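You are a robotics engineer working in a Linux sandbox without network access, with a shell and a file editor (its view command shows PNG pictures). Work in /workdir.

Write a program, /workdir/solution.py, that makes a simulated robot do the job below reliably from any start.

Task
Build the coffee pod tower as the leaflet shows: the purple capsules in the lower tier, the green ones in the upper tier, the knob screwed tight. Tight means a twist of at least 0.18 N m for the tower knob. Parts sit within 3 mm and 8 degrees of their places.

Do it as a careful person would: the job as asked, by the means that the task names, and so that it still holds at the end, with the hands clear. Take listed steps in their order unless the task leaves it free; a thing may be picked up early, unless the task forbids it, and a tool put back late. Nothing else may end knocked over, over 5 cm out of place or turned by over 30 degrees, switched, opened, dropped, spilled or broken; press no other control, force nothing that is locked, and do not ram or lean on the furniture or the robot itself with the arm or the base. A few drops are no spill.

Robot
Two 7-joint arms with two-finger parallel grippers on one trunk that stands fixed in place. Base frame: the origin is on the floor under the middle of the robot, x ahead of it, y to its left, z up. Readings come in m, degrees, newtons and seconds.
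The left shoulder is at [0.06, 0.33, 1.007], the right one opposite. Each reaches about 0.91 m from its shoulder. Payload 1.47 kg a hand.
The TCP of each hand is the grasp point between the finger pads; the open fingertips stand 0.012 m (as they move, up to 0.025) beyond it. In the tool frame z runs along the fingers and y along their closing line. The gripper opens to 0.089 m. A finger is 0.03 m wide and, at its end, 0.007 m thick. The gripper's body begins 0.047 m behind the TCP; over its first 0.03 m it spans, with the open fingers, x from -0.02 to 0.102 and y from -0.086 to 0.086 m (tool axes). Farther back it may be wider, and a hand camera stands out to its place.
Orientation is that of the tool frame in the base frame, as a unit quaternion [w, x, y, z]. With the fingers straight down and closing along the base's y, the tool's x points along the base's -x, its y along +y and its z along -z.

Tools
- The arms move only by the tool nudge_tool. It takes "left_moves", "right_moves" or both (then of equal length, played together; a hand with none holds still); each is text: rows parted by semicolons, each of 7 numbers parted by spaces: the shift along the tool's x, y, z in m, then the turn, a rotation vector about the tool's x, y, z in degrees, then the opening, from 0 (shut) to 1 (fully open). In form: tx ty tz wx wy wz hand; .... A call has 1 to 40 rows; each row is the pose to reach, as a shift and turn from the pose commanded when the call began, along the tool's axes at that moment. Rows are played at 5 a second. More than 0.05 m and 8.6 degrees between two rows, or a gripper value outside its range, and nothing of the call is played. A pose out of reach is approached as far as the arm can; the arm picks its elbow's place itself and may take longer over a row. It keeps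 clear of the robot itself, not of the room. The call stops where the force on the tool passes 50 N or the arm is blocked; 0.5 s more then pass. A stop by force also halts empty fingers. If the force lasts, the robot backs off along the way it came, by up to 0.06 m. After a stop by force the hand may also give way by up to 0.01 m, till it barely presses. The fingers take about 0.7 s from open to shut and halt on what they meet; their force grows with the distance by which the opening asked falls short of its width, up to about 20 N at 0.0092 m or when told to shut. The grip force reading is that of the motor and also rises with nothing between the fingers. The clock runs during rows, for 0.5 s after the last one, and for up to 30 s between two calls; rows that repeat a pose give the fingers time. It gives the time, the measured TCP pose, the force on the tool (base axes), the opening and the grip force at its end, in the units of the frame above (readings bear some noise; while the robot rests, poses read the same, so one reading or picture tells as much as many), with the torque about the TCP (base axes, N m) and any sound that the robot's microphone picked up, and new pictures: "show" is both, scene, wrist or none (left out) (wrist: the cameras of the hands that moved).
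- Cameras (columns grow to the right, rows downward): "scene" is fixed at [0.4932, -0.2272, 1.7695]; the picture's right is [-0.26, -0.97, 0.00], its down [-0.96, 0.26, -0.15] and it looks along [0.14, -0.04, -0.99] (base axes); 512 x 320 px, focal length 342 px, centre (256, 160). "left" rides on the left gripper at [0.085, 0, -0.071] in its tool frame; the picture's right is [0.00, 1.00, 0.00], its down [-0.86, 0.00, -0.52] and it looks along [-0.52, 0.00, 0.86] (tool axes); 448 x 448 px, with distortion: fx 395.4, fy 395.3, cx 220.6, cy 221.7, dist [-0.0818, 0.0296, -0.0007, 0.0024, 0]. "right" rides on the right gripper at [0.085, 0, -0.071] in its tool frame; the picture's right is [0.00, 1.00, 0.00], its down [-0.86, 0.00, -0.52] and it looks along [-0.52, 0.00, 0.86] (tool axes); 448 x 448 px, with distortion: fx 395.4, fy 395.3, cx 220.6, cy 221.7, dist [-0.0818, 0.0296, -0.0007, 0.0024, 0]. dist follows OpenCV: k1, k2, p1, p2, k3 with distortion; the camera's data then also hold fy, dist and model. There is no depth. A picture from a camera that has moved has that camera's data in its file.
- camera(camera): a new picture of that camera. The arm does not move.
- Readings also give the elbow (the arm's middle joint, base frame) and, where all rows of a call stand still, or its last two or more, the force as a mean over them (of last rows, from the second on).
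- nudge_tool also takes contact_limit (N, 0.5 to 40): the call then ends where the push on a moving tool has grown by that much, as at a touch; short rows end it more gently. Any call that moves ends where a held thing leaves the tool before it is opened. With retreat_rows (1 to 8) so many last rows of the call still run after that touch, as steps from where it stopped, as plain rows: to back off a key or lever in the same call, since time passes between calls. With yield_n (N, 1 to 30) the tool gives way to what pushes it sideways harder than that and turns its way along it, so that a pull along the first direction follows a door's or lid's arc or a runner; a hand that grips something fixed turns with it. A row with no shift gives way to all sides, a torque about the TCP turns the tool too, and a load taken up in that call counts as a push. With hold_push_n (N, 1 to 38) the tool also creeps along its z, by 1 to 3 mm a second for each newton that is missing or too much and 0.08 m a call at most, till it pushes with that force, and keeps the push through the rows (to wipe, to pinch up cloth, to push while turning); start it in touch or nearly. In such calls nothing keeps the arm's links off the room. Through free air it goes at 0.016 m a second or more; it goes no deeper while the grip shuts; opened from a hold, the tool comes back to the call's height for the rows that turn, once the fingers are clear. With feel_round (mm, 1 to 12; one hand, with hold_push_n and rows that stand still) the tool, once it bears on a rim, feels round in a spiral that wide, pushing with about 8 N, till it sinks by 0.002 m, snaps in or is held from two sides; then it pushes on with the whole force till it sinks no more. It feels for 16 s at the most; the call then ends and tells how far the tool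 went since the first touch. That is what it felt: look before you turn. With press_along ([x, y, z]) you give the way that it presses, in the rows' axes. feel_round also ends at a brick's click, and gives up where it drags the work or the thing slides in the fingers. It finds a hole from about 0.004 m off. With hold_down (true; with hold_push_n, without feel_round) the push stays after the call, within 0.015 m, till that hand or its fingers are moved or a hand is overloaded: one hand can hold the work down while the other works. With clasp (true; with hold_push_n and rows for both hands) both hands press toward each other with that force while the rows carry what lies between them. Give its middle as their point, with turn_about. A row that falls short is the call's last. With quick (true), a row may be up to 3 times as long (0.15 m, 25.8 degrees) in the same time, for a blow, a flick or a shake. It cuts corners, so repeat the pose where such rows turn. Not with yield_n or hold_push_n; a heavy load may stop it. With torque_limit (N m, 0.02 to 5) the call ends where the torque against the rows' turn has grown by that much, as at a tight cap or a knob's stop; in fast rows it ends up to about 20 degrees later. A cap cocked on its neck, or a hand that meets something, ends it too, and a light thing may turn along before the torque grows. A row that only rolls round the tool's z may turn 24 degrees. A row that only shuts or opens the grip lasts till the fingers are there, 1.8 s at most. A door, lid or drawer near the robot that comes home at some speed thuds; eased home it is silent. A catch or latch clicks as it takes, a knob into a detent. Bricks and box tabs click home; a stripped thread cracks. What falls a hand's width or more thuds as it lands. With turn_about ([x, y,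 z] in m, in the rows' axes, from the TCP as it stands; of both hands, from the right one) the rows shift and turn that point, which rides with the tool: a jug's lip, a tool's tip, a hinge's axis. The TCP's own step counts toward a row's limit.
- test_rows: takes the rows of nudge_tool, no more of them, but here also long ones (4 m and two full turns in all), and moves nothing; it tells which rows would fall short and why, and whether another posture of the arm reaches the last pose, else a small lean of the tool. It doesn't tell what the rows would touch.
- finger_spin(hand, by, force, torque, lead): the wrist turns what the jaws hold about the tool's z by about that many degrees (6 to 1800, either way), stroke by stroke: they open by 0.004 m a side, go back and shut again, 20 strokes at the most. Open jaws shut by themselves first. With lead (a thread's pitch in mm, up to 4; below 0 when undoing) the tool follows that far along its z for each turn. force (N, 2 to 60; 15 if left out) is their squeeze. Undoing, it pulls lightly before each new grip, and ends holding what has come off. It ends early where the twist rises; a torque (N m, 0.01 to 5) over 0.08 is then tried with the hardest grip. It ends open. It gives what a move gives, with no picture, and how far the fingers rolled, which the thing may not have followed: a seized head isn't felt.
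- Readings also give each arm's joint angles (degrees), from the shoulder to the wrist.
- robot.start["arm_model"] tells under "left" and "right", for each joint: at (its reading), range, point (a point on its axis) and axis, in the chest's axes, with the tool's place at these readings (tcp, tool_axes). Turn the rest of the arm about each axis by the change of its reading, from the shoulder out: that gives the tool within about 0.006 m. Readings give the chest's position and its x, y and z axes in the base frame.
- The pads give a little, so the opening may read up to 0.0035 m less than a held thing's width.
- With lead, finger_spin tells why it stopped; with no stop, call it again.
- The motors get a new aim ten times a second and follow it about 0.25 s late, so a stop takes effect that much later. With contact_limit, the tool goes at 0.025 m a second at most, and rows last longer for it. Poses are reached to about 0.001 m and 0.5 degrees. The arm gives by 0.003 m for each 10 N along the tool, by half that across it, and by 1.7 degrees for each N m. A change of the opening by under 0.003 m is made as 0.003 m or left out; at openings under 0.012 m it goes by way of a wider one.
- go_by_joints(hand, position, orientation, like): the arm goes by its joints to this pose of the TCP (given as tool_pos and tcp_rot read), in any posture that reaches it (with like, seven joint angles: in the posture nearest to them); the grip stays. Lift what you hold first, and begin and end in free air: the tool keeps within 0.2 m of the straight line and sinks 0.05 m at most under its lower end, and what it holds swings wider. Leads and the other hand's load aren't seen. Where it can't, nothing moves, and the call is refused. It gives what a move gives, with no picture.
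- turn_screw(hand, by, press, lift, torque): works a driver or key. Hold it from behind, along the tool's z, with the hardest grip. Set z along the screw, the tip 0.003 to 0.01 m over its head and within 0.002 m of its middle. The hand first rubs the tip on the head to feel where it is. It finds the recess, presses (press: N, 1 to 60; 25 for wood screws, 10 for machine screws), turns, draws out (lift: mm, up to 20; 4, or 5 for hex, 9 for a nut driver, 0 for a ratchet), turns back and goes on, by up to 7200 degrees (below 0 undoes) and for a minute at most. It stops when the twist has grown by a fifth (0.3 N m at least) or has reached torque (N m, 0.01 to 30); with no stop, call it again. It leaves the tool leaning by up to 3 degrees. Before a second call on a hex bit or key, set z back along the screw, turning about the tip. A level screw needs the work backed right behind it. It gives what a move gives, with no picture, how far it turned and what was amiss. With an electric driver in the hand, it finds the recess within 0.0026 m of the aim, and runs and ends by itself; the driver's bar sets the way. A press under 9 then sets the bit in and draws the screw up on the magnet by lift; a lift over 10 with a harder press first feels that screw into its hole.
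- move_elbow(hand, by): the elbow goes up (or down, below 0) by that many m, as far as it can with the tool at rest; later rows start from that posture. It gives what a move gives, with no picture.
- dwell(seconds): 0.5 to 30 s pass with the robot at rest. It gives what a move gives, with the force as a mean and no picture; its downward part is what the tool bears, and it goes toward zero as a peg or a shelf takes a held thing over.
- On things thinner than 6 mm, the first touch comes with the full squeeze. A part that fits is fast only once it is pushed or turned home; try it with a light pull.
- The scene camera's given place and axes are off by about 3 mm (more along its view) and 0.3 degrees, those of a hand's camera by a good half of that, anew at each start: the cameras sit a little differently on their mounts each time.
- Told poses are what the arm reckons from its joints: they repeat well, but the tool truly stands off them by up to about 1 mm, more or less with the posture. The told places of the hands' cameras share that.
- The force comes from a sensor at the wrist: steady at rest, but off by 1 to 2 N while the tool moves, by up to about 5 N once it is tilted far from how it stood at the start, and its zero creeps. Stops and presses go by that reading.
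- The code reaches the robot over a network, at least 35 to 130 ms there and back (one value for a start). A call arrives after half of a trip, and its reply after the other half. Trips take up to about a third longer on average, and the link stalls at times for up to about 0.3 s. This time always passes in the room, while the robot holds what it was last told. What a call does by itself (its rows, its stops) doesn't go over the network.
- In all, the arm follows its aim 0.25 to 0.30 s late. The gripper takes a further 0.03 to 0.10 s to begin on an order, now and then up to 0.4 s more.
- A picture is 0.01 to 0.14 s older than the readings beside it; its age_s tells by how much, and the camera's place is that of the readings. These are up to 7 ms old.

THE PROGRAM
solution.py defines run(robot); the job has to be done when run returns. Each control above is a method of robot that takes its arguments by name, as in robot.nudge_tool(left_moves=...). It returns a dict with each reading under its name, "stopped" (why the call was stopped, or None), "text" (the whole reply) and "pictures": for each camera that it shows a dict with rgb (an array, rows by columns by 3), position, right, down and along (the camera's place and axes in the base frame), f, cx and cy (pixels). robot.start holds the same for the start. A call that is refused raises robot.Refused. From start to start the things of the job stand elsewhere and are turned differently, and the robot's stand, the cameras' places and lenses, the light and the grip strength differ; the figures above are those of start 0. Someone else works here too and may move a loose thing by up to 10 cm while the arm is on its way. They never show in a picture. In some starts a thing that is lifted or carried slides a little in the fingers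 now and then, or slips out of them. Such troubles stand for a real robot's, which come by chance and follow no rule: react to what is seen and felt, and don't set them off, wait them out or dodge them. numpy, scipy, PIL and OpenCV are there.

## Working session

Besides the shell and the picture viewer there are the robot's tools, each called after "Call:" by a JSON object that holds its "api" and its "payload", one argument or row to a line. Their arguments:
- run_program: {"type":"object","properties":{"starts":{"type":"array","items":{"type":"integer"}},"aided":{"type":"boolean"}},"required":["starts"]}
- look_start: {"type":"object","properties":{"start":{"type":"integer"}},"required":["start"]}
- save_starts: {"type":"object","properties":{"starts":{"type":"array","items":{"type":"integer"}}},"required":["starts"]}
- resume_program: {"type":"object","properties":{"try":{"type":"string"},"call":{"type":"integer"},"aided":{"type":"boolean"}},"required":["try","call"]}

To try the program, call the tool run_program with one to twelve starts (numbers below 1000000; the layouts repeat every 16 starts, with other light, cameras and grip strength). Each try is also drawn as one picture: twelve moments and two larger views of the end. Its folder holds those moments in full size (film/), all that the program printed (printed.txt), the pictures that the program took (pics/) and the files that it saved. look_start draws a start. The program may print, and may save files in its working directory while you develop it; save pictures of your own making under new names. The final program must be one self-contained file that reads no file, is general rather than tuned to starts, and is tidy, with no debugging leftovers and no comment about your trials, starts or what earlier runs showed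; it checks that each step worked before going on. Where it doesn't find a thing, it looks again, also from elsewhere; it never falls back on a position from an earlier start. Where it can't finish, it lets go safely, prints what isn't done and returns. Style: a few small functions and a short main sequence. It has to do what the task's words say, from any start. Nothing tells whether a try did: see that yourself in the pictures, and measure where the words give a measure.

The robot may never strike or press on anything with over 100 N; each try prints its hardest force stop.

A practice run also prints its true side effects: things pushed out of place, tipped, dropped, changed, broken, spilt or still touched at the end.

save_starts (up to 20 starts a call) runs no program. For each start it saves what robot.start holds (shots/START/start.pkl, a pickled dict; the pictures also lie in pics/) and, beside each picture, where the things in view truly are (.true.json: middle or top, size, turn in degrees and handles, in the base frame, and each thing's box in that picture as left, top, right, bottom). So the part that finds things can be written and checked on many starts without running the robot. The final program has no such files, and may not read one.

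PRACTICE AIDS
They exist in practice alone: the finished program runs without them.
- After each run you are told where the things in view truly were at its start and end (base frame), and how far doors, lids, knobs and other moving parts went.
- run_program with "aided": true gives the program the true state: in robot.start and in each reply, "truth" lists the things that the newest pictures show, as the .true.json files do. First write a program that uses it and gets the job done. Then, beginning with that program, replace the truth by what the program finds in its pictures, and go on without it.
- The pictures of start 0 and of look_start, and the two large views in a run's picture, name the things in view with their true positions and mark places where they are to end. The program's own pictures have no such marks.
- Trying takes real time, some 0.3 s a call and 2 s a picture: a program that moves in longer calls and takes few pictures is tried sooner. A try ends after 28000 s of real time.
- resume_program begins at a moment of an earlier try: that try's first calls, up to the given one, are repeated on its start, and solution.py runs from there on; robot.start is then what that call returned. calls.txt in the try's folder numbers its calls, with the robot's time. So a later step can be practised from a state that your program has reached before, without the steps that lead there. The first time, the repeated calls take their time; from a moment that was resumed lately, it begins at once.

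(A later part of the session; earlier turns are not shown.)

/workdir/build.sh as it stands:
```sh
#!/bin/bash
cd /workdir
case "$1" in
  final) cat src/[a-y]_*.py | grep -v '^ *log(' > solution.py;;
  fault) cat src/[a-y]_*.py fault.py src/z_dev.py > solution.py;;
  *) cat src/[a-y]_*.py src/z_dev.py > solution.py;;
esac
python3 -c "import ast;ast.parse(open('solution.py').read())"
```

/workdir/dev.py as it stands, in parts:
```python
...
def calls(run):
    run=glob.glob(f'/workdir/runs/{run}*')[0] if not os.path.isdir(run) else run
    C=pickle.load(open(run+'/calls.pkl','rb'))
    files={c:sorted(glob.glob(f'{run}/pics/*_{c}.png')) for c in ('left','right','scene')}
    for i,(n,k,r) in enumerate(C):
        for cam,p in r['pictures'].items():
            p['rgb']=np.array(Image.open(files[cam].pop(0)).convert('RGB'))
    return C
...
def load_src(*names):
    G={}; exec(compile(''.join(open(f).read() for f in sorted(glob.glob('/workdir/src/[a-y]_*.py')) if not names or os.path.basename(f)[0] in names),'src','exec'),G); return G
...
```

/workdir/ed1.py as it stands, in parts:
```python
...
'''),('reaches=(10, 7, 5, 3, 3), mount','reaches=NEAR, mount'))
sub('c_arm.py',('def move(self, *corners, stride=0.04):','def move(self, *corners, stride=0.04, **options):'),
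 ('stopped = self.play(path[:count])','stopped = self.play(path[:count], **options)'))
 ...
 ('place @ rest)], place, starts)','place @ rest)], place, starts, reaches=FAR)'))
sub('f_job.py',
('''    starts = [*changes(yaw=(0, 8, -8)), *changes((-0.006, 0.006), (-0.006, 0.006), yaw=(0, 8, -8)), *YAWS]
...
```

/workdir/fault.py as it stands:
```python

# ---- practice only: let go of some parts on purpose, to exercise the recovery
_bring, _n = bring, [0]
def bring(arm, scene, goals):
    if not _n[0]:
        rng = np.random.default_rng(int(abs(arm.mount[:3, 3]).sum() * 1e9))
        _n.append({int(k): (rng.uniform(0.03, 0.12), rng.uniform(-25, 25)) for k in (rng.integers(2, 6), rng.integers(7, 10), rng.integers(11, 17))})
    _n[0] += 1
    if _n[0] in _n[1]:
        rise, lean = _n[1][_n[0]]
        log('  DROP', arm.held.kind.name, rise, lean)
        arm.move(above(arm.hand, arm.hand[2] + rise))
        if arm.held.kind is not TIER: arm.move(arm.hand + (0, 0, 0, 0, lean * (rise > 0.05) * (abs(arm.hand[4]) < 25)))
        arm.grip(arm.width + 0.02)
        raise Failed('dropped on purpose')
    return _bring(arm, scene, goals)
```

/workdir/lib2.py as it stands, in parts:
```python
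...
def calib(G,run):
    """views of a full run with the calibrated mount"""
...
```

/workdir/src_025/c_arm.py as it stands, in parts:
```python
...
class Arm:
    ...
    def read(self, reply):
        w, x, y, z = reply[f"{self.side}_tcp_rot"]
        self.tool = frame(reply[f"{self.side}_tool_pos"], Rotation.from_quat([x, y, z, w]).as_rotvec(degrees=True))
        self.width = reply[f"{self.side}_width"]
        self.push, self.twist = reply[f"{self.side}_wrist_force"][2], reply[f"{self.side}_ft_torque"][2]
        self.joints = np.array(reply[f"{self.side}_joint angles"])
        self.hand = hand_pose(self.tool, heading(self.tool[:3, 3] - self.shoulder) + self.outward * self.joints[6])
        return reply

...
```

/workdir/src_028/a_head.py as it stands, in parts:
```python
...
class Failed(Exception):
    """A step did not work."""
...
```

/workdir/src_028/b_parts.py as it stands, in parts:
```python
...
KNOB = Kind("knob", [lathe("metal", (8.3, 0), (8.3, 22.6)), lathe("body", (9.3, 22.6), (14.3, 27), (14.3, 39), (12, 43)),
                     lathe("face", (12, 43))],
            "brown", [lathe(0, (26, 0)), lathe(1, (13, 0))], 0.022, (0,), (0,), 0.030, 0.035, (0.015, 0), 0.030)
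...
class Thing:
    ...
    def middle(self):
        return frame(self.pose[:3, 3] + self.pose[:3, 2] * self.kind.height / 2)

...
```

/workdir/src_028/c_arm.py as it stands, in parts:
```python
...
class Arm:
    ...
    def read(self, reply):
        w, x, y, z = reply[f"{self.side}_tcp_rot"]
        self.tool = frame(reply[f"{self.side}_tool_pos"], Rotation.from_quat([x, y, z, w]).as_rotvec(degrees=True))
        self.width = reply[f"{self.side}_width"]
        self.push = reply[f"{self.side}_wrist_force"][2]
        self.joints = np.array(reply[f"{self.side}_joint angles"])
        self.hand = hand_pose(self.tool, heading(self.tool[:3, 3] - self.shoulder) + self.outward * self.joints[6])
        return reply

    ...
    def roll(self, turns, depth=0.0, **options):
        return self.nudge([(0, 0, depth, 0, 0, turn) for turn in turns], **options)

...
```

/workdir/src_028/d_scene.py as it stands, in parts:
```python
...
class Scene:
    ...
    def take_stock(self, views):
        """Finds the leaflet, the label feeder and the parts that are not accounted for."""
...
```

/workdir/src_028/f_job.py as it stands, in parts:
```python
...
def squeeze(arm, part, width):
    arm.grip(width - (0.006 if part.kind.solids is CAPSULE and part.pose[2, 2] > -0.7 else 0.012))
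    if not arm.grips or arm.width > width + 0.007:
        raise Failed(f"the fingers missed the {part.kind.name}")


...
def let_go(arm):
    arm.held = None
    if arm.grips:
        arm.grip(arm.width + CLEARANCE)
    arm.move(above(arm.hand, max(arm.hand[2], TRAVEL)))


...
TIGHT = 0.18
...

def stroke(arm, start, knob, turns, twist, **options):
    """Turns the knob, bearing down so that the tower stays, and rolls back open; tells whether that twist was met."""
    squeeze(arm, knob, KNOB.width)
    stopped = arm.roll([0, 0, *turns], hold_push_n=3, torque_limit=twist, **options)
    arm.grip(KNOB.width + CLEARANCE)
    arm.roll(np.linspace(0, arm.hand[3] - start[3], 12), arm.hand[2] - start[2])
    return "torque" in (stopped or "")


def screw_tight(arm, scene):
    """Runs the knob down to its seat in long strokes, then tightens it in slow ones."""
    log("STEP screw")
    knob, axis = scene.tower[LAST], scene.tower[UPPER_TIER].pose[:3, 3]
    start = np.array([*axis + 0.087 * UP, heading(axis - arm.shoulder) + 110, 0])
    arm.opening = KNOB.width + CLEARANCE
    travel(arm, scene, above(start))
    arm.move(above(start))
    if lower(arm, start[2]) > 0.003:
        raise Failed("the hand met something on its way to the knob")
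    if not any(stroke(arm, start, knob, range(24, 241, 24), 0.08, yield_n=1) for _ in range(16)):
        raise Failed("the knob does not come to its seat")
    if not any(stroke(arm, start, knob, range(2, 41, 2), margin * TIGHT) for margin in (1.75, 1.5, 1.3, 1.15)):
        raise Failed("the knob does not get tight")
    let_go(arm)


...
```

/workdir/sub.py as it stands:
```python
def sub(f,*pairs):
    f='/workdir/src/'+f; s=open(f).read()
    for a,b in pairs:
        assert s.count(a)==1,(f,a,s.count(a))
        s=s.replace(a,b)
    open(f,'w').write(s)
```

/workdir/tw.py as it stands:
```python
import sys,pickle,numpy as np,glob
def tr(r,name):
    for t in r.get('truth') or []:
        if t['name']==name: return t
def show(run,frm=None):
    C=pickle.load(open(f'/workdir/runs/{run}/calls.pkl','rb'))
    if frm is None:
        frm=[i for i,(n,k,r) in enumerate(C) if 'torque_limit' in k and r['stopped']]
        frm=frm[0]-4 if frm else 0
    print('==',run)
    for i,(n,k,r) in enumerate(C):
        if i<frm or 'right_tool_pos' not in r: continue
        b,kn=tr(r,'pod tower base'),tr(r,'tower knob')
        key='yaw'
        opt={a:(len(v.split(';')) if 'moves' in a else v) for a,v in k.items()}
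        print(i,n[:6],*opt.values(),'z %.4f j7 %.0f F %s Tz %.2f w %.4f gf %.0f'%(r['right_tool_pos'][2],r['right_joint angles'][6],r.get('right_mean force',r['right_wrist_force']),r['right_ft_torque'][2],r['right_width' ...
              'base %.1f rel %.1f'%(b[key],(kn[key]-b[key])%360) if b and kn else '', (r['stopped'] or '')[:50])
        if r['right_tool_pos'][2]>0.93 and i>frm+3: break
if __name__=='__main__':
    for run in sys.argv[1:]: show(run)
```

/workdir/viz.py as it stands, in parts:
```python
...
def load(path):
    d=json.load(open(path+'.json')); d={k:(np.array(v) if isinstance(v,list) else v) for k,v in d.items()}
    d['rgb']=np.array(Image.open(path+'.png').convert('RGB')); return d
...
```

```bash
cd /workdir && grep -n "stock\|knob\|FAILED" runs/025_start7/log.txt | cut -c1-420; grep -n -A32 "STEP knob" runs/025_start7/log.txt | cut -c1-200; grep -h "stock" runs/02[78]_start23/log.txt | awk '{print $2}' | tr '\n' ' '; cat runs/029_start103/pics/013_right.json; ls v/scene_*
```

```text
38:  stock -0.562 [('lea', 720, -224, 1, 0.71), ('lab', 511, 65, 1, 0.59), ('tie', 635, -437, 1, 0.6), ('tie', 617, -89, 1, 0.59), ('pur', 368, -258, 1, 0.56), ('pur', 346, -496, 1, 0.5), ('pur', 394, -163, 1, 0.49), ('pur', 385, -411, 1, 0.46), ('gre', 377, -5, 1, 0.59), ('gre', 462, -287, 1, 0.56), ('gre', 489, -134, 1, 0.47), ('gre', 485, -532, 1, 0.53), ('kno', 632, -537, 0, 0.78), ('spa', 529, -298, 1, 0.77)]
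328:STEP knob
332:  pick look knob [ 0.6513 -0.5475  0.755 ] shift [-1.3544 -4.6686] 0.72
336:  pick look knob [ 0.6513 -0.5476  0.755 ] shift [ 0.0078 -0.0659] 0.67
357:  pick look knob [ 0.4576 -0.1667  0.755 ] shift [ 9.6052 11.3084] 0.58
366:  pick look knob [ 0.4565 -0.1677  0.755 ] shift [-1.1142 -1.0582] 0.64
389:  pick look knob [ 0.4607 -0.1405  0.74  ] shift [-1.277  -0.5217] 0.76
328:STEP knob
329-#223 nudge 11 t 431.1 [0.632, -0.5296, 0.9406] [-139, -46, 112, 95, 15, 57, -112] ey -0.219 F 0.1 w 0.0563 
330-#224 nudge 5 t 432.7 [0.6326, -0.5303, 0.8159] [-143, -55, 121, 101, 22, 43, -110] ey -0.2112 F 0.0 w 0.0563 
331-#225 camera right
332-  pick look knob [ 0.6513 -0.5475  0.755 ] shift [-1.3544 -4.6686] 0.72
333-#226 nudge 6 t 435.2 [0.6335, -0.5269, 0.94] [-141, -48, 112, 90, 16, 62, -106] ey -0.2209 F 0.1 w 0.0563 
334-#227 nudge 5 t 436.8 [0.6329, -0.5273, 0.8161] [-144, -57, 120, 96, 22, 49, -104] ey -0.2121 F 0.2 w 0.0563 
335-#228 camera right
336-  pick look knob [ 0.6513 -0.5476  0.755 ] shift [ 0.0078 -0.0659] 0.67
337-#229 nudge 2 t 438.5 [0.6344, -0.5279, 0.8168] [-144, -58, 120, 95, 22, 50, -104] ey -0.2129 F 0.1 w 0.0563 
338-  grasp [  0.6334  -0.527    0.771   81.3282 -30.    ]
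339-#230 nudge 12 3 t 441.5 [0.6341, -0.5275, 0.7705] [-146, -62, 123, 95, 25, 46, -103] ey -0.2139 F 0.1 w 0.0563 
340-#231 nudge 1 t 442.6 [0.6342, -0.5274, 0.7702] [-146, -62, 123, 95, 24, 46, -102] ey -0.2118 F 0.3 w 0.0464 
341-#232 nudge 20 t 447.4 [0.4433, -0.1516, 0.9426] [-90, -41, 102, 100, 21, 96, -44] ey -0.1299 F 0.0 w 0.0429 
342-  place [  0.4441  -0.1511   0.771   48.6259 -30.    ]
343-#233 nudge 6 t 449.2 [0.4436, -0.1512, 0.7824] [-96, -53, 116, 108, 32, 78, -46] ey -0.089 F 0.3 w 0.0429 
344-#234 nudge 4 1.5 t 450.7 [0.4435, -0.1512, 0.7742] [-97, -54, 117, 108, 33, 78, -46] ey -0.087 F 1.1 w 0.0429 ["stopped in row 4 (right hand): the force on the tool changed by as much as was asked
345-#235 nudge 1 t 451.7 [0.4435, -0.1512, 0.7742] [-97, -54, 117, 108, 33, 78, -46] ey -0.0879 F 0.6 w 0.0571 
346-#236 nudge 6 t 453.6 [0.4435, -0.1509, 0.9399] [-90, -41, 103, 100, 21, 96, -44] ey -0.128 F 0.8 w 0.0571 
347-#237 nudge 12 t 457.8 [0.4297, -0.143, 0.9402] [-58, -52, 71, 130, 49, 74, 8] ey -0.117 F 0.5 w 0.0444 
348-#238 move_ right 0.054 t 458.9 [0.4296, -0.1432, 0.94] [-50, -38, 70, 132, 36, 64, 18] ey -0.172 F 0.1 w 0.0444 
349-#239 nudge 4 t 460.4 [0.4233, -0.1401, 0.9394] [-52, -51, 72, 132, 40, 67, 48] ey -0.129 F -0.1 w 0.0444 
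350-#240 move_ right 0.05 t 461.5 [0.4232, -0.1393, 0.9401] [-45, -37, 70, 133, 26, 60, 58] ey -0.1809 F 0.1 w 0.0444 
351-#241 nudge 3 t 462.9 [0.4219, -0.1386, 0.9398] [-46, -51, 78, 133, 22, 59, 72] ey -0.1371 F -0.4 w 0.0444 
352-#242 move_ right 0.049 t 464.1 [0.4221, -0.1386, 0.9394] [-41, -38, 76, 134, 7, 56, 84] ey -0.1812 F -0.3 w 0.0444 
353-#243 nudge 4 t 465.6 [0.4221, -0.1387, 0.9401] [-45, -54, 88, 133, -2, 57, 96] ey -0.127 F -0.9 w 0.0444 
354-#244 move_ right 0.057 t 466.7 [0.4221, -0.1386, 0.94] [-45, -40, 90, 132, -17, 59, 108] ey -0.1621 F -1.0 w 0.0444 
355-#245 nudge 5 t 468.3 [0.4213, -0.1384, 0.8145] [-61, -48, 112, 134, -11, 46, 117] ey -0.105 F -0.9 w 0.0444 
356-#246 camera right
357-  pick look knob [ 0.4576 -0.1667  0.755 ] shift [ 9.6052 11.3084] 0.58
358-#247 nudge 9 t 471.5 [0.4215, -0.1385, 0.9401] [-28, -21, 63, 134, -3, 56, 91] ey -0.25 F -0.1 w 0.0444 
359-#248 move_ right -0.035 t 472.7 [0.4215, -0.1388, 0.9411] [-41, -34, 72, 133, 14, 57, 77] ey -0.1929 F -0.3 w 0.0444 
360-#249 nudge 9 t 475.2 [0.4182, -0.139, 0.9392] [-31, -56, 79, 148, 7, 37, 75] ey -0.1619 F -1.1 w 0.0444 
-0.56 -0.512 -0.562 -0.562 -0.516 -0.562 -0.56 -0.514 -0.562 -0.56 -0.514 -0.562 -0.562 -0.516 -0.562 -0.562 -0.514 -0.562 -0.562 {"position": [0.4261, -0.2676, 1.209], "right": [-0.9403, -0.3405, -0.0022], "down": [-0.3359, 0.9286, -0.158], "along": [0.0558, -0.1479, -0.9874], "f": 395.4, "cx": 220.6, "cy": 221.7, "fy": 395.3, "dist": [-0.0818, 0.0296, -0.0007, 0.0024, 0], "model": "radial", "age_s": 0.076}v/scene_011_start2.pkl
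v/scene_011_start4.pkl
v/scene_012_start0.pkl
v/scene_012_start13.pkl
v/scene_012_start15.pkl
v/scene_012_start5.pkl
v/scene_012_start6.pkl
v/scene_012_start7.pkl
v/scene_012_start9.pkl
```

```bash
cd /workdir && ./build.sh && cat truth.py tw2.py lg.py; tail -175 runs/029_start107/calls.txt | awk '{printf "%s:%s%s ", $1,$2,substr($4,1,1)}'
```

```text
import json,glob,pickle
import numpy as np
def things(s):
    out=[]
    for c in ('scene','right','left'):
        for t in json.load(open(f'/workdir/shots/{s}/pics/000_{c}.true.json'))['things']:
            if not any(o['name']==t['name'] and o.get('centre')==t.get('centre') for o in out): out.append(t)
    return out
import sys,pickle,glob,numpy as np
from tw import tr
for d in sorted(sum((glob.glob('/workdir/runs/'+a) for a in sys.argv[1:]),[])):
    C=pickle.load(open(d+'/calls.pkl','rb')); out=[]; n=0; prev=None
    for i,(nm,k,r) in enumerate(C):
        b,kn=tr(r,'pod tower base'),tr(r,'tower knob'); rel=(kn['yaw']-b['yaw']) if b and kn else np.nan
        if 'torque_limit' in k:
            n+=1
            if r['stopped'] or k['torque_limit']>0.1:
                r2=C[i+1][2]; b2,k2=tr(r2,'pod tower base'),tr(r2,'tower knob'); rel2=(k2['yaw']-b2['yaw']) if b2 and k2 else np.nan
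                out.append('%d:lim%.2f %s j%.0f T%.2f gf%.0f knob%+.0f%+.0f b%+.0f'%(n,k['torque_limit'],'STOP' if r['stopped'] else 'end',r['right_joint angles'][6]-j,r['right_ft_torque'][2],r['right_gripper_force'],-((prev-rel)%360 if k['torque_limit']<0.1 else (prev-rel+180)%360-180),(rel2-rel+180)%360-180,(b['yaw']-pb) if b else np.nan))
        if 'right_joint angles' in r: j=r['right_joint angles'][6]; prev=rel; pb=b['yaw'] if b else np.nan
    print(d[-12:],' | '.join(out))
import sys,re,glob
# compact digest of a log: one line per step
for run in sys.argv[1:]:
  for d in sorted(glob.glob(f'/workdir/runs/{run}')):
    out=[];n=0
    for l in open(d+'/log.txt'):
        l=l.rstrip()
        if l.startswith('#'):
            n=l.split()[0]
            m=re.search(r"\['(.*)'\]$",l)
            if m and 'rolled' in l: out[-1]+=' S'+re.sub(r'[^0-9. ]','',m.group(1)).split()[0]+('T' if 'twist' in l else '')
            elif m and 'felt' in l or 'feel' in l: out[-1]+=' FEEL'
            continue
        l=re.sub(r'(-?\d+\.\d)\d+',r'\1',l) if not any(k in l for k in('gap','look','grasp','place','base')) and False else l
        w=l.split()
        f=[float(x) for x in re.findall(r'-?\d+\.?\d*(?:e-?\d+)?',l)]
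        if l.startswith('STEP'): out.append(f'{n} {w[1][:3]}')
        elif 'pick look' in l: out[-1]+=' L(%.0f,%.0f %.2f)'%(f[3],f[4],f[5])
        elif w[0]=='grasp': out[-1]+=' g%d/%d'%(f[3],round(f[4]))
        elif w[0]=='place': out[-1]+=' p%d/%d'%(f[3],round(f[4]))
        elif 'in hand' in l: out[-1]+=' H(%.1f,%.1f,%.1f r%.0f,%.0f %.2f)'%(f[0],f[1],f[2],f[4],f[5],f[6])
        elif 'tower shift' in l: out[-1]+=' T(%.1f,%.1f,%.0f %.2f)'%tuple(f[:4])
        elif 'seated' in l: out[-1]+=' V(%.1f,%.1f,%.0f %.2f)'%tuple(f[:4])
        elif w[0]=='gap': out[-1]+=' d%.1f'%(f[0]*1000)
        elif w[0]=='FAILED': out[-1]+=f' {n} !'+l[7:70]
        else: out.append(l[:150])
    print('==',d.split('/')[-1]); print('\n'.join(out))
269:476.8n 270:480.0n 271:481.2n 272:484.5n 273:485.6m 274:486.8n 275:487.9m 276:489.2n 277:490.4m 278:491.4n 279:491.4c 280:492.5n 281:499.3n 282:500.8n 283:501.8n 284:502.9m 285:504.5n 286:506.8n 287:507.9m 288:509.4n 289:510.6m 290:512.1n 291:513.1m 292:514.5n 293:514.5c 294:516.1n 295:519.3n 296:520.5n 297:523.4n 298:523.5c 299:527.4n 300:528.5m 301:529.5n 302:531.3n 303:532.9n 304:550.1n 305:551.3n 306:554.9n 307:555.9n 308:556.9n 309:557.9n 310:559.3n 311:560.5m 312:561.6n 313:561.7c 314:567.1n 315:568.3m 316:570.3n 317:571.3n 318:573.9n 319:574.9n 320:579.2n 321:580.7n 322:583.7n 323:584.9n 324:589.7n 325:590.7n 326:593.8n 327:594.8n 328:599.2n 329:600.2n 330:603.5n 331:604.5n 332:608.9n 333:609.9n 334:612.9n 335:613.9n 336:616.1n 337:617.1n 338:620.1n 339:621.2n 340:626.2n 341:627.2n 342:630.2n 343:631.2n 344:636.2n 345:637.2n 346:640.2n 347:641.2n 348:646.3n 349:647.7n 350:651.5n 351:653.5n 352:658.4n 353:659.5n 354:662.4n 355:663.4n 356:666.9n 357:667.9m 358:669.5n 359:670.3n 360:671.3n 361:672.4m 362:675.0n 363:676.1m 364:677.6n 365:678.7m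 366:680.0n 367:681.1m 368:682.1n 369:682.1c 370:683.9n 371:684.0c 372:685.1m 373:686.7n 374:687.9m 375:688.9n 376:689.0c 377:690.8n 378:690.9c 379:692.0m 380:693.6n 381:693.6c 382:695.5n 383:695.5c 384:696.8m 385:698.3n 386:699.6m 387:701.2n 388:702.4m 389:704.1n 390:705.2n 391:705.2c 392:707.8n 393:707.9c 394:710.5n 395:710.6c 396:711.7m 397:714.3n 398:714.3c 399:727.8m 400:729.0n 401:729.9n 402:732.5n 403:733.7n 404:738.6n 405:740.0n 406:743.0n 407:744.0n 408:747.9n 409:749.7n 410:752.8n 411:753.8n 412:758.2n 413:759.1n 414:762.2n 415:763.4n 416:765.5n 417:766.5n 418:769.5n 419:770.7n 420:776.3n 421:777.2n 422:780.3n 423:781.3n 424:785.4n 425:786.4m 426:789.2n 427:790.3m 428:791.3n 429:791.3c 430:794.0n 431:794.0c 432:796.6n 433:796.7c 434:797.8m 435:800.4n 436:800.5c 437:804.0m 438:804.8n 439:808.2n 440:809.3m 441:810.5n 442:811.3n 443:812.3n 
```

Call:
{"api": "run_program", "payload": {
  "starts": [105,107],
  "aided": true
}}

```text
start 105: the program ran to its end; ended at 694 s after 368 calls; force stops 0; side effects: none; picture: runs/030_start105/film.png
truly, at the start (base frame, m): pod tower base middle [0.644, -0.183, 0.799], turned -90.0 degrees; pod tier middle [0.68, -0.017, 0.755], turned 44.0 degrees; purple coffee capsule middle [0.434, -0.038, 0.762], turned -73.0 degrees; purple coffee capsule middle [0.469, -0.34, 0.762], turned -136.0 degrees; purple coffee capsule middle [0.62, -0.306, 0.762], turned -96.0 degrees; purple coffee capsule middle [0.793, -0.182, 0.762], turned -1.0 degrees; pod tier middle [0.736, -0.367, 0.755], turned -102.0 degrees; green coffee capsule middle [0.428, -0.256, 0.762], turned -95.0 degrees; green coffee capsule middle [0.524, 0.069, 0.762], turned 28.0 degrees; green coffee capsule middle [0.589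, -0.39, 0.762], turned 160.0 degrees; green coffee capsule middle [0.51, -0.189, 0.762], turned -13.0 degrees; spacer sleeve middle [0.411, 0.037, 0.756], turned 173.0 degrees; tower knob middle [0.506, -0.119, 0.755], turned -103.0 degrees; label middle [0.61, 0.165, 0.815], turned -90.0 degrees; label feeder middle [0.646, 0.165, 0.777], turned -90.0 degrees; mailer right inner wall middle [0.553, 0.282, 0.741], turned to 0.0 degrees (shut 90.0, open 0.0)
truly, at the end (base frame, m): pod tower base middle [0.641, -0.181, 0.798], turned -86.0 degrees; pod tier middle [0.641, -0.181, 0.769], turned 2.0 degrees; purple coffee capsule middle [0.68, -0.216, 0.779], turned -35.0 degrees; purple coffee capsule middle [0.602, -0.145, 0.779], turned -30.0 degrees; green coffee capsule middle [0.677, -0.142, 0.841], turned 38.0 degrees; green coffee capsule middle [0.603, -0.147, 0.841], turned 54.0 degrees; spacer sleeve middle [0.641, -0.181, 0.8], turned -177.0 degrees; tower knob middle [0.641, -0.181, 0.867], turned -120.0 degrees; mailer right outer wall middle [0.553, 0.357, 0.741], turned to 0.0 degrees (shut 90.0, open 0.0); mailer right wall top middle [0.553, 0.319, 0.741], turned to 0.0 degrees (shut 90.0, open 0.0); mailer right inner wall middle [0.553, 0.282, 0.741], turned to 0.0 degrees (shut 90.0, open 0.0); label middle [0.61, 0.165, 0.815], turned -90.0 degrees; mailer right back ear middle [0.653, 0.365, 0.741], turned to 0.0 degrees (shut 90.0, open 0.0)
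truly, parts that move: mailer right inner wall turns from 90 (shut) to 0 (open) degrees: 0 at the start, 0 to 0 on the way, 0 at the end; mailer right outer wall turns from 90 (shut) to 0 (open) degrees: 0 at the start, 0 to 0 on the way, 0 at the end; mailer right wall top turns from 90 (shut) to 0 (open) degrees: 0 at the start, 0 to 0 on the way, 0 at the end; mailer right front ear turns from 90 (shut) to 0 (open) degrees: -0 at the start, -0 to -0 on the way, -0 at the end; mailer right back ear turns from 90 (shut) to 0 (open) degrees: 0 at the start, 0 to 0 on the way, 0 at the end
Held up: stopped in row 5 (right hand): the held thing left the tool; the commanded pose is now the measured one.
The tower is built and its knob is tight.

start 107: the program ran to its end; ended at 722 s after 386 calls; force stops 0; side effects: none; picture: runs/030_start107/film.png
truly, at the start (base frame, m): pod tower base middle [0.622, -0.208, 0.799], turned -122.0 degrees; pod tier middle [0.636, -0.035, 0.755], turned -167.0 degrees; purple coffee capsule middle [0.424, -0.062, 0.762], turned 179.0 degrees; purple coffee capsule middle [0.783, -0.266, 0.762], turned -166.0 degrees; purple coffee capsule middle [0.508, -0.038, 0.762], turned -57.0 degrees; purple coffee capsule middle [0.411, -0.151, 0.762], turned 101.0 degrees; pod tier middle [0.731, -0.387, 0.755], turned -83.0 degrees; green coffee capsule middle [0.488, -0.163, 0.762], turned -163.0 degrees; green coffee capsule middle [0.759, -0.087, 0.762], turned -132.0 degrees; green coffee capsule middle [0.615, -0.351, 0.762], turned -84.0 degrees; green coffee capsule middle [0.455, 0.057, 0.762], turned 164.0 degrees; spacer sleeve middle [0.508, -0.364, 0.756], turned 79.0 degrees; tower knob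 middle [0.444, -0.321, 0.755], turned 154.0 degrees; label middle [0.61, 0.165, 0.815], turned -90.0 degrees; label feeder middle [0.646, 0.165, 0.777], turned -90.0 degrees; mailer right inner wall middle [0.553, 0.282, 0.741], turned to 0.0 degrees (shut 90.0, open 0.0)
truly, at the end (base frame, m): pod tower base middle [0.621, -0.207, 0.798], turned -122.0 degrees; pod tier middle [0.621, -0.207, 0.769], turned 151.0 degrees; purple coffee capsule middle [0.636, -0.258, 0.779], turned -132.0 degrees; purple coffee capsule middle [0.67, -0.193, 0.779], turned -167.0 degrees; purple coffee capsule middle [0.606, -0.156, 0.779], turned -122.0 degrees; purple coffee capsule middle [0.572, -0.222, 0.779], turned 107.0 degrees; pod tier middle [0.621, -0.207, 0.831], turned -120.0 degrees; green coffee capsule middle [0.67, -0.193, 0.841], turned -137.0 degrees; green coffee capsule middle [0.571, -0.221, 0.841], turned -121.0 degrees; green coffee capsule middle [0.607, -0.156, 0.841], turned -169.0 degrees; green coffee capsule middle [0.635, -0.258, 0.841], turned 163.0 degrees; tower knob middle [0.621, -0.207, 0.867], turned -151.0 degrees; mailer right front ear middle [0.453, 0.365, 0.741], turned to -0.0 degrees (shut 90.0, open 0.0); mailer front wall middle [0.452, 0.495, 0.741], turned to 0.0 degrees (shut 90.0, open 0.0); mailer right outer wall middle [0.553, 0.357, 0.741], turned to 0.0 degrees (shut 90.0, open 0.0); mailer middle [0.553, 0.495, 0.741], turned -90.0 degrees
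truly, parts that move: mailer right inner wall turns from 90 (shut) to 0 (open) degrees: 0 at the start, 0 to 0 on the way, 0 at the end; mailer right outer wall turns from 90 (shut) to 0 (open) degrees: 0 at the start, 0 to 0 on the way, 0 at the end; mailer right wall top turns from 90 (shut) to 0 (open) degrees: 0 at the start, 0 to 0 on the way, 0 at the end; mailer right front ear turns from 90 (shut) to 0 (open) degrees: -0 at the start, -0 to -0 on the way, -0 at the end; mailer front wall turns from 90 (shut) to 0 (open) degrees: 0 at the start, 0 to 0 on the way, 0 at the end
Held up: the knob does not get tight.
The tower is built and its knob is tight.
```

```bash
cd /workdir && python3 tw2.py '030_*' | tr '|' '\n'; grep -n -A48 "STEP screw" runs/030_start107/log.txt | cut -c1-330 | grep -v "^[0-9]*-#[0-9]* nudge 12 t" | head -40
```

```text
030_start105 9:lim0.08 STOP j82 T-0.09 gf28 knob-93+0 b+1 
 10:lim0.32 STOP j11 T-0.10 gf28 knob-12+0 b+0
030_start107 5:lim0.08 STOP j150 T0.00 gf28 knob-161+0 b+0 
 6:lim0.32 end j36 T0.02 gf28 knob-41+0 b+0 
 7:lim0.27 end j36 T0.00 gf28 knob-39+0 b+0 
 8:lim0.23 end j36 T0.01 gf28 knob-40+0 b+0 
 9:lim0.21 end j37 T0.01 gf28 knob-40+0 b+0 
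 12:lim0.08 STOP j224 T-0.08 gf28 knob-238+0 b+0 
 13:lim0.32 STOP j24 T-0.18 gf28 knob-26+0 b-1
385:STEP screw
386-#265 nudge 20 t 492.0 [0.621, -0.2077, 0.9405] [-134, -27, 139, 93, 18, 68, -74] ey -0.234 F 0.0 w 0.0437 
387-#266 move_ right -0.028 t 493.2 [0.6207, -0.2073, 0.9404] [-119, -38, 116, 92, 35, 73, -84] ey -0.1812 F -0.1 w 0.0437 
388-#267 nudge 7 t 495.2 [0.6211, -0.2078, 0.9403] [-124, -33, 123, 92, 29, 71, -128] ey -0.2011 F -0.4 w 0.0437 
389-#268 nudge 2 t 496.2 [0.6211, -0.2079, 0.9403] [-124, -33, 123, 92, 29, 71, -128] ey -0.2011 F -0.4 w 0.0437 
390-#269 nudge 10 3 t 498.8 [0.6212, -0.2083, 0.9024] [-124, -35, 124, 96, 32, 65, -130] ey -0.1931 F -0.2 w 0.0437 
391-#270 nudge 1 t 500.0 [0.6212, -0.2082, 0.9024] [-124, -35, 124, 96, 32, 65, -130] ey -0.1931 F 0.0 w 0.03 
392-#271 nudge 12 3 0.08 1 t 504.9 [0.6213, -0.2065, 0.9015] [-112, -63, 93, 93, 63, 86, 95] ey -0.106 F 3.6 w 0.03 
393-#272 nudge 1 t 506.1 [0.6209, -0.2066, 0.8998] [-112, -63, 93, 93, 63, 86, 95] ey -0.105 F -0.1 w 0.0437 
395-#274 nudge 1 t 510.2 [0.6207, -0.2068, 0.9028] [-123, -36, 124, 96, 32, 66, -130] ey -0.1909 F -0.3 w 0.0295 
396-#275 nudge 12 3 0.08 1 t 513.6 [0.6206, -0.2078, 0.9022] [-112, -63, 93, 93, 64, 86, 94] ey -0.105 F 1.8 w 0.0295 
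397-#276 nudge 1 t 514.6 [0.6206, -0.207, 0.9011] [-112, -64, 93, 93, 64, 86, 94] ey -0.1048 F -0.2 w 0.0437 
399-#278 nudge 1 t 518.8 [0.621, -0.2073, 0.9025] [-122, -36, 122, 96, 33, 66, -131] ey -0.1869 F -0.2 w 0.0295 
400-#279 nudge 12 3 0.08 1 t 522.7 [0.6208, -0.2075, 0.9019] [-112, -64, 92, 93, 64, 87, 94] ey -0.1049 F 1.8 w 0.0295 
401-#280 nudge 1 t 523.6 [0.6203, -0.206, 0.9007] [-112, -64, 92, 93, 64, 87, 94] ey -0.1049 F -0.2 w 0.0437 
403-#282 nudge 1 t 527.6 [0.6204, -0.2063, 0.9032] [-122, -37, 122, 95, 34, 67, -131] ey -0.1862 F 0.2 w 0.03 
404-#283 nudge 12 3 0.08 1 t 531.0 [0.6205, -0.2081, 0.9025] [-112, -64, 92, 92, 64, 87, 95] ey -0.1041 F 2.2 w 0.03 
405-#284 nudge 1 t 532.4 [0.6203, -0.2082, 0.9024] [-112, -64, 92, 92, 64, 87, 95] ey -0.1041 F -0.3 w 0.0437 
407-#286 nudge 1 t 536.4 [0.6208, -0.2068, 0.902] [-122, -37, 122, 95, 33, 67, -131] ey -0.184 F -0.2 w 0.0295 
408-#287 nudge 12 3 0.08 1 t 539.8 [0.6214, -0.2077, 0.9015] [-113, -57, 99, 94, 57, 80, 19] ey -0.12 F 0.1 w 0.0295 ['stopped in row 10 (right hand): the torque grew by the amount asked; the commanded pose is now the measured one']
409-#288 nudge 1 t 540.8 [0.6213, -0.2077, 0.9014] [-113, -57, 99, 94, 57, 80, 19] ey -0.12 F -0.4 w 0.0437 
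411-#290 nudge 1 t 545.0 [0.6214, -0.2083, 0.9031] [-122, -37, 121, 95, 34, 67, -132] ey -0.1842 F 0.0 w 0.03 
412-#291 nudge 22 3 0.315 t 549.9 [0.6211, -0.2082, 0.9027] [-118, -42, 114, 95, 41, 70, -95] ey -0.1649 F 3.5 w 0.03 
413-#292 nudge 1 t 551.4 [0.6209, -0.2083, 0.9026] [-118, -42, 114, 95, 41, 70, -95] ey -0.1649 F -0.4 w 0.0437 
415-#294 nudge 1 t 555.5 [0.6213, -0.2078, 0.9018] [-122, -38, 120, 95, 35, 68, -132] ey -0.1821 F -0.3 w 0.0295 
416-#295 nudge 22 3 0.27 t 560.5 [0.6211, -0.2078, 0.9016] [-118, -43, 114, 95, 42, 71, -96] ey -0.1621 F 2.4 w 0.0295 
417-#296 nudge 1 t 561.7 [0.621, -0.2083, 0.9004] [-118, -43, 114, 95, 42, 71, -96] ey -0.1619 F -0.1 w 0.0437 
419-#298 nudge 1 t 565.9 [0.6213, -0.2079, 0.9026] [-121, -38, 120, 95, 36, 68, -132] ey -0.1799 F -0.2 w 0.0295 
420-#299 nudge 22 3 0.234 t 570.9 [0.6209, -0.2079, 0.9025] [-117, -43, 113, 95, 42, 71, -96] ey -0.16 F 1.9 w 0.0295 
421-#300 nudge 1 t 572.0 [0.6217, -0.2078, 0.9008] [-117, -44, 113, 95, 42, 71, -96] ey -0.1599 F -0.1 w 0.0444 
423-#302 nudge 1 t 576.0 [0.6213, -0.2078, 0.9033] [-120, -39, 119, 95, 36, 68, -133] ey -0.178 F 0.3 w 0.03 
424-#303 nudge 22 3 0.207 t 581.0 [0.6211, -0.2078, 0.9032] [-117, -44, 112, 95, 43, 71, -96] ey -0.159 F 2.5 w 0.03 
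425-#304 nudge 1 t 582.0 [0.6217, -0.2077, 0.9012] [-117, -44, 112, 95, 43, 71, -96] ey -0.1589 F -0.2 w 0.0444 
427-FAILED the knob does not get tight
428-#306 nudge 2 t 586.2 [0.6219, -0.2078, 0.9404] [-120, -37, 116, 92, 35, 73, -132] ey -0.1839 F -0.2 w 0.0444 
429-#307 nudge 14 t 589.7 [0.4726, -0.2434, 1.0622] [-79, -45, 63, 110, 39, 93, -37] ey -0.135 F -0.7 w 0.0444 
430-#308 move_ right 0.037 t 590.8 [0.4728, -0.2437, 1.0621] [-70, -34, 63, 111, 30, 87, -30] ey -0.177 F -0.2 w 0.0444 
431-#309 nudge 5 t 592.4 [0.3996, -0.2603, 1.0803] [-61, -47, 47, 120, 32, 95, -22] ey -0.1461 F -0.2 w 0.0444 
432-#310 nudge 1 t 593.2 [0.4004, 0.4198, 1.0799] [-11, -24, -3, 122, -1, 82, -14] ey 0.3191 F 0.0 w 0.0888 
433-#311 nudge 2 t 594.2 [0.4005, 0.4197, 1.0799] [-11, -24, -3, 122, -2, 82, -13] ey 0.3191 F 0.0 w 0.0888 
```

```bash
cd /workdir && python3 tw2.py '024_*' '025_*' '026_*' '027_*' '028_*' | cut -c1-330; python3 - <<'EOF'
import pickle
C=pickle.load(open('/workdir/runs/030_start107/calls.pkl','rb'))
for i in (283,287,291): print(C[i][2]['text'][:900]); print()
EOF
```

```text
s/024_start0 1:lim0.08 STOP j4 T0.02 gf20 knob-6+0 b+0 | 2:lim0.36 end j37 T0.11 gf19 knob-19+0 b+0 | 3:lim0.29 STOP j2 T-0.15 gf20 knob+1+0 b-1
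/025_start10 9:lim0.08 STOP j92 T-0.02 gf20 knob-107+0 b+0 | 10:lim0.32 STOP j33 T-0.13 gf21 knob-24+0 b-5
/025_start11 
/025_start12 
/025_start13 
/025_start14 9:lim0.08 STOP j114 T-0.07 gf28 knob-130+0 b+0 | 10:lim0.32 STOP j18 T-0.14 gf28 knob-11+0 b+0
/025_start15 9:lim0.08 STOP j110 T-0.09 gf28 knob-115+0 b+0 | 10:lim0.32 STOP j23 T-0.14 gf28 knob-20+0 b-1
s/025_start2 9:lim0.08 STOP j98 T-0.10 gf28 knob-117+0 b+3 | 10:lim0.32 STOP j12 T-0.10 gf28 knob-13+0 b+0
s/025_start5 9:lim0.08 STOP j99 T-0.11 gf27 knob-113+0 b+0 | 10:lim0.32 STOP j28 T-0.17 gf28 knob-18+1 b+0
s/025_start7 9:lim0.08 STOP j98 T-0.05 gf28 knob-108+0 b+0 | 10:lim0.32 end j36 T0.30 gf28 knob-25+0 b+0 | 11:lim0.27 STOP j1 T-0.15 gf28 knob-1+0 b+0
s/025_start9 
/026_start11 9:lim0.08 STOP j85 T-0.07 gf27 knob-93+0 b-1 | 10:lim0.32 STOP j13 T-0.14 gf28 knob-15+0 b+0
/026_start12 9:lim0.08 STOP j90 T-0.10 gf28 knob-104+1 b+3 | 10:lim0.32 STOP j16 T-0.14 gf28 knob-19+0 b+0
/026_start13 9:lim0.08 STOP j85 T-0.07 gf28 knob-92+0 b-1 | 10:lim0.32 STOP j14 T-0.14 gf28 knob-15+0 b+0
/026_start21 9:lim0.08 STOP j78 T-0.04 gf27 knob-107+0 b+8 | 10:lim0.32 STOP j4 T-0.15 gf28 knob-3+1 b+0
/026_start24 9:lim0.08 STOP j69 T-0.06 gf22 knob-83+0 b+1 | 10:lim0.32 STOP j27 T-0.12 gf23 knob-20+0 b-5
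/026_start31 9:lim0.08 STOP j105 T-0.08 gf28 knob-107+0 b-3 | 10:lim0.32 STOP j15 T-0.12 gf28 knob-16+0 b+0
/026_start35 9:lim0.08 STOP j110 T0.00 gf22 knob-116+0 b+0 | 10:lim0.32 STOP j14 T-0.08 gf23 knob-14+0 b+0
s/026_start9 9:lim0.08 STOP j74 T0.00 gf28 knob-80+0 b+0 | 10:lim0.32 STOP j29 T-0.17 gf28 knob-25+0 b+0
/027_start16 
/027_start17 
/027_start18 
/027_start19 9:lim0.08 STOP j83 T-0.02 gf28 knob-86+0 b+0 | 10:lim0.32 STOP j31 T-0.09 gf28 knob-21+0 b+0
/027_start20 9:lim0.08 STOP j100 T0.00 gf28 knob-101+0 b-2 | 10:lim0.32 STOP j30 T-0.17 gf28 knob-21+0 b-7
/027_start23 9:lim0.08 STOP j79 T-0.06 gf28 knob-89+1 b+0 | 10:lim0.32 STOP j21 T-0.08 gf28 knob-18+0 b-5
/028_start18 
/028_start20 9:lim0.08 STOP j84 T-0.04 gf28 knob-89+0 b+0 | 10:lim0.32 STOP j18 T-0.13 gf28 knob-17+0 b-2
/028_start22 
/028_start23 
/028_start25 
/028_start26 
t: 531.0
left_tool_pos: [0.4004, 0.4197, 1.08]
left_tcp_rot: [-0.003, 1.0, -0.002, -0.001]
left_wrist_force: [-0.1, 0.1, 0.1]
left_ft_torque: [-0.01, -0.02, 0.0]
left_width: 0.0888
left_gripper_force: 0.1
left_joint angles: [-10.7, -24.5, -3.0, 122.1, -1.6, 82.4, -13.4]
left_elbow: [-0.013, 0.3191, 1.295]
right_tool_pos: [0.6205, -0.2081, 0.9025]
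right_tcp_rot: [-0.004, -0.515, 0.857, -0.004]
right_wrist_force: [-3.2, -1.5, 2.2]
right_ft_torque: [-0.08, 0.04, 0.01]
right_width: 0.03
right_gripper_force: 28.4
right_joint angles: [-112.1, -64.4, 92.0, 92.2, 63.8, 87.2, 94.8]
right_elbow: [0.2081, -0.1041, 1.132]
right joints allow a turn about the tool's z of: [80.0, -290.0]
chest position: [-0.0, 0.0, 1.007]
chest axes: [[1.0, 0.0, 0.0001], [0.0, 1.0, 0.0], [-0.0001, 0.0, 1.0]]

t: 539.8
left_tool_pos: [0.4005, 0.4199, 1.0799]
left_tcp_rot: [-0.003, 1.0, -0.002, -0.001]
left_wrist_force: [0.0, 0.5, 0.2]
left_ft_torque: [-0.05, 0.0, -0.01]
left_width: 0.0888
left_gripper_force: 0.0
left_joint angles: [-10.7, -24.5, -3.1, 122.1, -1.6, 82.4, -13.4]
left_elbow: [-0.013, 0.3191, 1.295]
right_tool_pos: [0.6214, -0.2077, 0.9015]
right_tcp_rot: [-0.001, 0.941, -0.337, 0.001]
right_wrist_force: [0.0, 0.6, 0.1]
right_ft_torque: [-0.1, -0.03, 0.0]
right_width: 0.0295
right_gripper_force: 27.9
right_joint angles: [-112.6, -56.6, 98.9, 93.5, 56.9, 80.5, 18.7]
right_elbow: [0.2042, -0.12, 1.162]
right joints allow a turn about the tool's z of: [160.0, -210.0]
chest position: [0.0001, 0.0, 1.007]
chest axes: [[1.0, 0.0, 0.0], [0.0, 1.0, 0.0], [0.0, 0.0, 1.0]]
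stopped in row 10 (right hand): the torque grew by the amount asked; the commanded pose is now the measured one

t: 549.9
left_tool_pos: [0.4003, 0.4197, 1.08]
left_tcp_rot: [-0.003, 1.0, -0.002, -0.001]
left_wrist_force: [-0.1, 0.1, 0.2]
left_ft_torque: [-0.02, -0.02, -0.01]
left_width: 0.0888
left_gripper_force: 0.1
left_joint angles: [-10.7, -24.5, -3.0, 122.1, -1.6, 82.4, -13.4]
left_elbow: [-0.013, 0.3191, 1.295]
right_tool_pos: [0.6211, -0.2082, 0.9027]
right_tcp_rot: [-0.002, 0.753, 0.658, 0.002]
right_wrist_force: [-3.3, 0.3, 3.5]
right_ft_torque: [-0.07, 0.05, 0.02]
right_width: 0.03
right_gripper_force: 28.4
right_joint angles: [-118.0, -42.2, 114.1, 94.9, 41.0, 70.4, -95.4]
right_elbow: [0.2018, -0.1649, 1.21]
right joints allow a turn about the tool's z of: [280.0, -90.0]
chest position: [-0.0001, 0.0, 1.007]
chest axes: [[1.0, 0.0, 0.0002], [0.0, 1.0, 0.0], [-0.0002, 0.0, 1.0]]
```

```bash
cd /workdir && grep -l -i "crack" runs/*/printed.txt runs/*/log.txt 2>/dev/null; for f in $(grep -l "^0.5$" runs/*/printed.txt); do echo $f; cut -c1-260 $f | tail -24; done
```

```text
runs/009_start2/printed.txt
0.1
spin r p [ 0.5532 -0.2104  0.9001] err None yl -69.4 -1.7 q [ 13  11   0 115   2  54  81] el [0.1641, -0.3059, 1.2849] F [ 0.  -0.1 -0.1] T [0.03 0.   0.  ] w 0.0444 0.1 t 523.3 the twist at the wrist rose to the torque asked for ['fingers rolled: 1.0', 'strok
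    base [0.553, -0.209, 0.798] 90.0 knob [0.553, -0.209, 0.867] rel 106.0
0.15
spin r p [ 0.5531 -0.2112  0.9   ] err None yl -77.7 -1.7 q [ 14  11  -1 115   2  53  89] el [0.1641, -0.3059, 1.2849] F [ 0.   0.1 -0.2] T [ 0.    0.   -0.01] w 0.0444 0.0 t 535.3 the twist at the wrist rose to the torque asked for ['fingers rolled: 1.0', 'st
    base [0.553, -0.209, 0.798] 89.0 knob [0.553, -0.209, 0.867] rel 95.0
0.2
spin r p [ 0.5527 -0.2106  0.9003] err None yl -81.0 -1.7 q [ 14  11  -1 115   2  53  93] el [0.1632, -0.3051, 1.285] F [ 0.   0.2 -0.4] T [-0.03  0.01  0.  ] w 0.0444 0.1 t 546.9 the twist at the wrist rose to the torque asked for ['fingers rolled: 1.0', 'str
    base [0.553, -0.209, 0.798] 87.0 knob [0.553, -0.209, 0.867] rel 91.0
0.25
spin r p [ 0.5524 -0.2106  0.9003] err None yl -83.2 -1.8 q [ 14  11  -1 115   2  54  95] el [0.1632, -0.3051, 1.285] F [ 0.   0.1 -0.2] T [0.   0.01 0.  ] w 0.0444 0.0 t 558.6 the twist at the wrist rose to the torque asked for ['fingers rolled: 1.0', 'stroke
    base [0.553, -0.209, 0.798] 85.0 knob [0.553, -0.209, 0.867] rel 91.0
0.3
spin r p [ 0.5501 -0.2132  0.8993] err None yl -143.4 -1.2 q [ 19  10  -6 116   3  53 154] el [0.1602, -0.302, 1.2861] F [ 0.2  0.1 -0.5] T [0.   0.04 0.01] w 0.0444 0.1 t 578.3  ['fingers rolled: 240.0', 'strokes: 2']
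    base [0.551, -0.212, 0.798] -98.0 knob [0.551, -0.212, 0.867] rel 85.0
0.3
spin r p [ 0.55   -0.213   0.8992] err None yl 18.8 0.3 q [  6  10   7 116   0  54  -6] el [0.1631, -0.312, 1.286] F [ 0.1  0.2 -0.4] T [-0.01  0.01  0.01] w 0.0444 0.1 t 615.9 the twist at the wrist rose to the torque asked for ['fingers rolled: 180.0', 'stro
    base [0.549, -0.213, 0.798] 85.0 knob [0.549, -0.213, 0.867] rel 83.0
0.4
spin r p [ 0.5489 -0.214   0.8995] err None yl -41.1 -0.9 q [ 11  10   2 116   1  54  53] el [0.1609, -0.3082, 1.2859] F [-0.1  0.  -0.5] T [0.02 0.   0.01] w 0.0444 0.0 t 635.4  ['fingers rolled: 240.0', 'strokes: 3']
    base [0.551, -0.215, 0.798] -131.0 knob [0.551, -0.215, 0.867] rel 83.0
0.5
spin r p [ 0.5519 -0.2142  0.8989] err None yl -101.3 -1.3 q [ 16  10  -3 116   2  53 113] el [0.162, -0.3039, 1.2851] F [-0.4  0.  -0.3] T [ 0.02 -0.05  0.01] w 0.0444 0.0 t 663.2  ['fingers rolled: 240.0', 'strokes: 5']
    base [0.553, -0.212, 0.798] -27.0 knob [0.553, -0.212, 0.867] rel 82.0
```

```bash
cd /workdir && python3 - <<'EOF'
from sub import sub
sub('c_arm.py',("""self.push = reply[f"{self.side}_wrist_force"][2]""","""self.push, self.twist = reply[f"{self.side}_wrist_force"][2], reply[f"{self.side}_ft_torque"][2]"""))
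sub('f_job.py',('''def stroke(arm, start, knob, turns, twist, **options):
    """Turns the knob, bearing down so that the tower stays, and rolls back open; tells whether that twist was met."""
    squeeze(arm, knob, KNOB.width)
    stopped = arm.roll([0, 0, *turns], hold_push_n=3, torque_limit=twist, **options)
''','''def stroke(arm, start, knob, turns, limit, **options):
    """Turns the knob, bearing down so that the tower stays, and rolls back open; gives the twist that it met."""
    free = arm.twist
    squeeze(arm, knob, KNOB.width)
    stopped = arm.roll([0, 0, *turns], hold_push_n=3, torque_limit=limit, **options)
    twist = limit if "torque" in (stopped or "") else arm.twist - free
'''),('''    return "torque" in (stopped or "")
''','''    return twist
'''),('''    """Runs the knob down to its seat in long strokes, then tightens it in slow ones."""''','''    """Runs the knob down in long strokes; wherever it resists, a slow stroke follows to tighten it."""'''),
('''    if not any(stroke(arm, start, knob, range(24, 241, 24), 0.08, yield_n=1) for _ in range(16)):
        raise Failed("the knob does not come to its seat")
    if not any(stroke(arm, start, knob, range(2, 41, 2), margin * TIGHT) for margin in (1.75, 1.5, 1.3, 1.15)):
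        raise Failed("the knob does not get tight")
    let_go(arm)
''','''    for _ in range(16):
        resists = stroke(arm, start, knob, range(24, 241, 24), 0.08, yield_n=1) >= 0.08
        if resists and stroke(arm, start, knob, range(2, 41, 2), 1.75 * TIGHT) > 1.2 * TIGHT:
            return let_go(arm)
    raise Failed("the knob does not get tight")
'''))
EOF
cat > mkscenes.py <<'EOF'
import sys
from lib2 import *
G=load_src(); G['log']=lambda *a:None
for run in sys.argv[1:]:
    S,V,base=calib(G,run); sc=G['Scene'](); sc.tower={0:G['Thing'](G['BASE'],base)}; sc.wall=G['find_wall'](V[:6]); sc.take_stock(V[:6])
    n=int(run.split('start')[1])%16
    pickle.dump((sc.wall,sc.area,[[(t.kind.name,t.pose) for t in l] for l in (sc.fixtures,sc.loose,[sc.tower[0]])]),open(f'v/layout{n}.pkl','wb'))
    print(n,run,'wall %.3f'%sc.wall,len(sc.fixtures),len(sc.loose),[t.kind.name for t in sc.loose if not t.stands],'ymin %.3f xmin %.3f xmax %.3f ymax %.3f'%(min(t.middle[1,3] for t in sc.loose),min(t.middle[0,3] for t in sc.loose),max(t.middle[0,3] for t in sc.loose),max(t.middle[1,3] for t in sc.loose)),'leaflet',np.round(sc.fixtures[0].pose[:2,3],3),flush=True)
EOF
export OMP_NUM_THREADS=1; (python3 mkscenes.py 027_start16 027_start17 027_start18 027_start19 027_start20 026_start21 028_start22 025_start7 > v/a.txt 2>&1 & python3 mkscenes.py 018_start8 026_start9 025_start10 026_start11 026_start12 026_start13 025_start14 025_start15 > v/b.txt 2>&1; wait); cut -c1-300 v/a.txt v/b.txt
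```

```text
0 027_start16 wall -0.562 2 12 ['knob'] ymin -0.508 xmin 0.459 xmax 0.795 ymax -0.043 leaflet [ 0.918 -0.252]
1 027_start17 wall -0.514 2 12 ['green capsule', 'knob'] ymin -0.471 xmin 0.361 xmax 0.692 ymax 0.071 leaflet [ 0.799 -0.127]
2 027_start18 wall -0.512 2 12 ['knob'] ymin -0.443 xmin 0.329 xmax 0.664 ymax 0.085 leaflet [ 0.748 -0.285]
3 027_start19 wall -0.462 2 12 ['knob'] ymin -0.430 xmin 0.399 xmax 0.712 ymax 0.077 leaflet [ 0.863 -0.224]
4 027_start20 wall -0.464 2 12 ['knob'] ymin -0.410 xmin 0.345 xmax 0.662 ymax 0.104 leaflet [ 0.816 -0.135]
5 026_start21 wall -0.462 2 12 ['knob'] ymin -0.406 xmin 0.319 xmax 0.654 ymax 0.133 leaflet [ 0.731 -0.077]
6 028_start22 wall -0.462 2 12 ['knob'] ymin -0.413 xmin 0.481 xmax 0.827 ymax 0.118 leaflet [ 0.919 -0.171]
7 025_start7 wall -0.562 2 12 ['purple capsule', 'knob'] ymin -0.537 xmin 0.345 xmax 0.635 ymax -0.005 leaflet [ 0.72  -0.224]
8 018_start8 wall -0.464 2 12 ['green capsule', 'knob'] ymin -0.423 xmin 0.318 xmax 0.647 ymax 0.109 leaflet [ 0.749 -0.232]
9 026_start9 wall -0.462 2 12 ['knob'] ymin -0.391 xmin 0.412 xmax 0.795 ymax 0.069 leaflet [ 0.862 -0.148]
10 025_start10 wall -0.514 2 12 ['knob'] ymin -0.467 xmin 0.370 xmax 0.680 ymax 0.060 leaflet [ 0.817 -0.118]
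11 026_start11 wall -0.464 2 12 ['knob'] ymin -0.388 xmin 0.411 xmax 0.783 ymax 0.057 leaflet [ 0.864 -0.182]
12 026_start12 wall -0.512 2 12 ['knob'] ymin -0.469 xmin 0.346 xmax 0.743 ymax 0.064 leaflet [ 0.808 -0.152]
13 026_start13 wall -0.462 2 12 ['knob'] ymin -0.410 xmin 0.368 xmax 0.720 ymax 0.075 leaflet [ 0.797 -0.145]
14 025_start14 wall -0.564 2 12 ['green capsule', 'knob'] ymin -0.494 xmin 0.365 xmax 0.666 ymax 0.033 leaflet [ 0.802 -0.317]
15 025_start15 wall -0.462 2 12 ['knob'] ymin -0.385 xmin 0.398 xmax 0.742 ymax 0.063 leaflet [ 0.881 -0.125]
```

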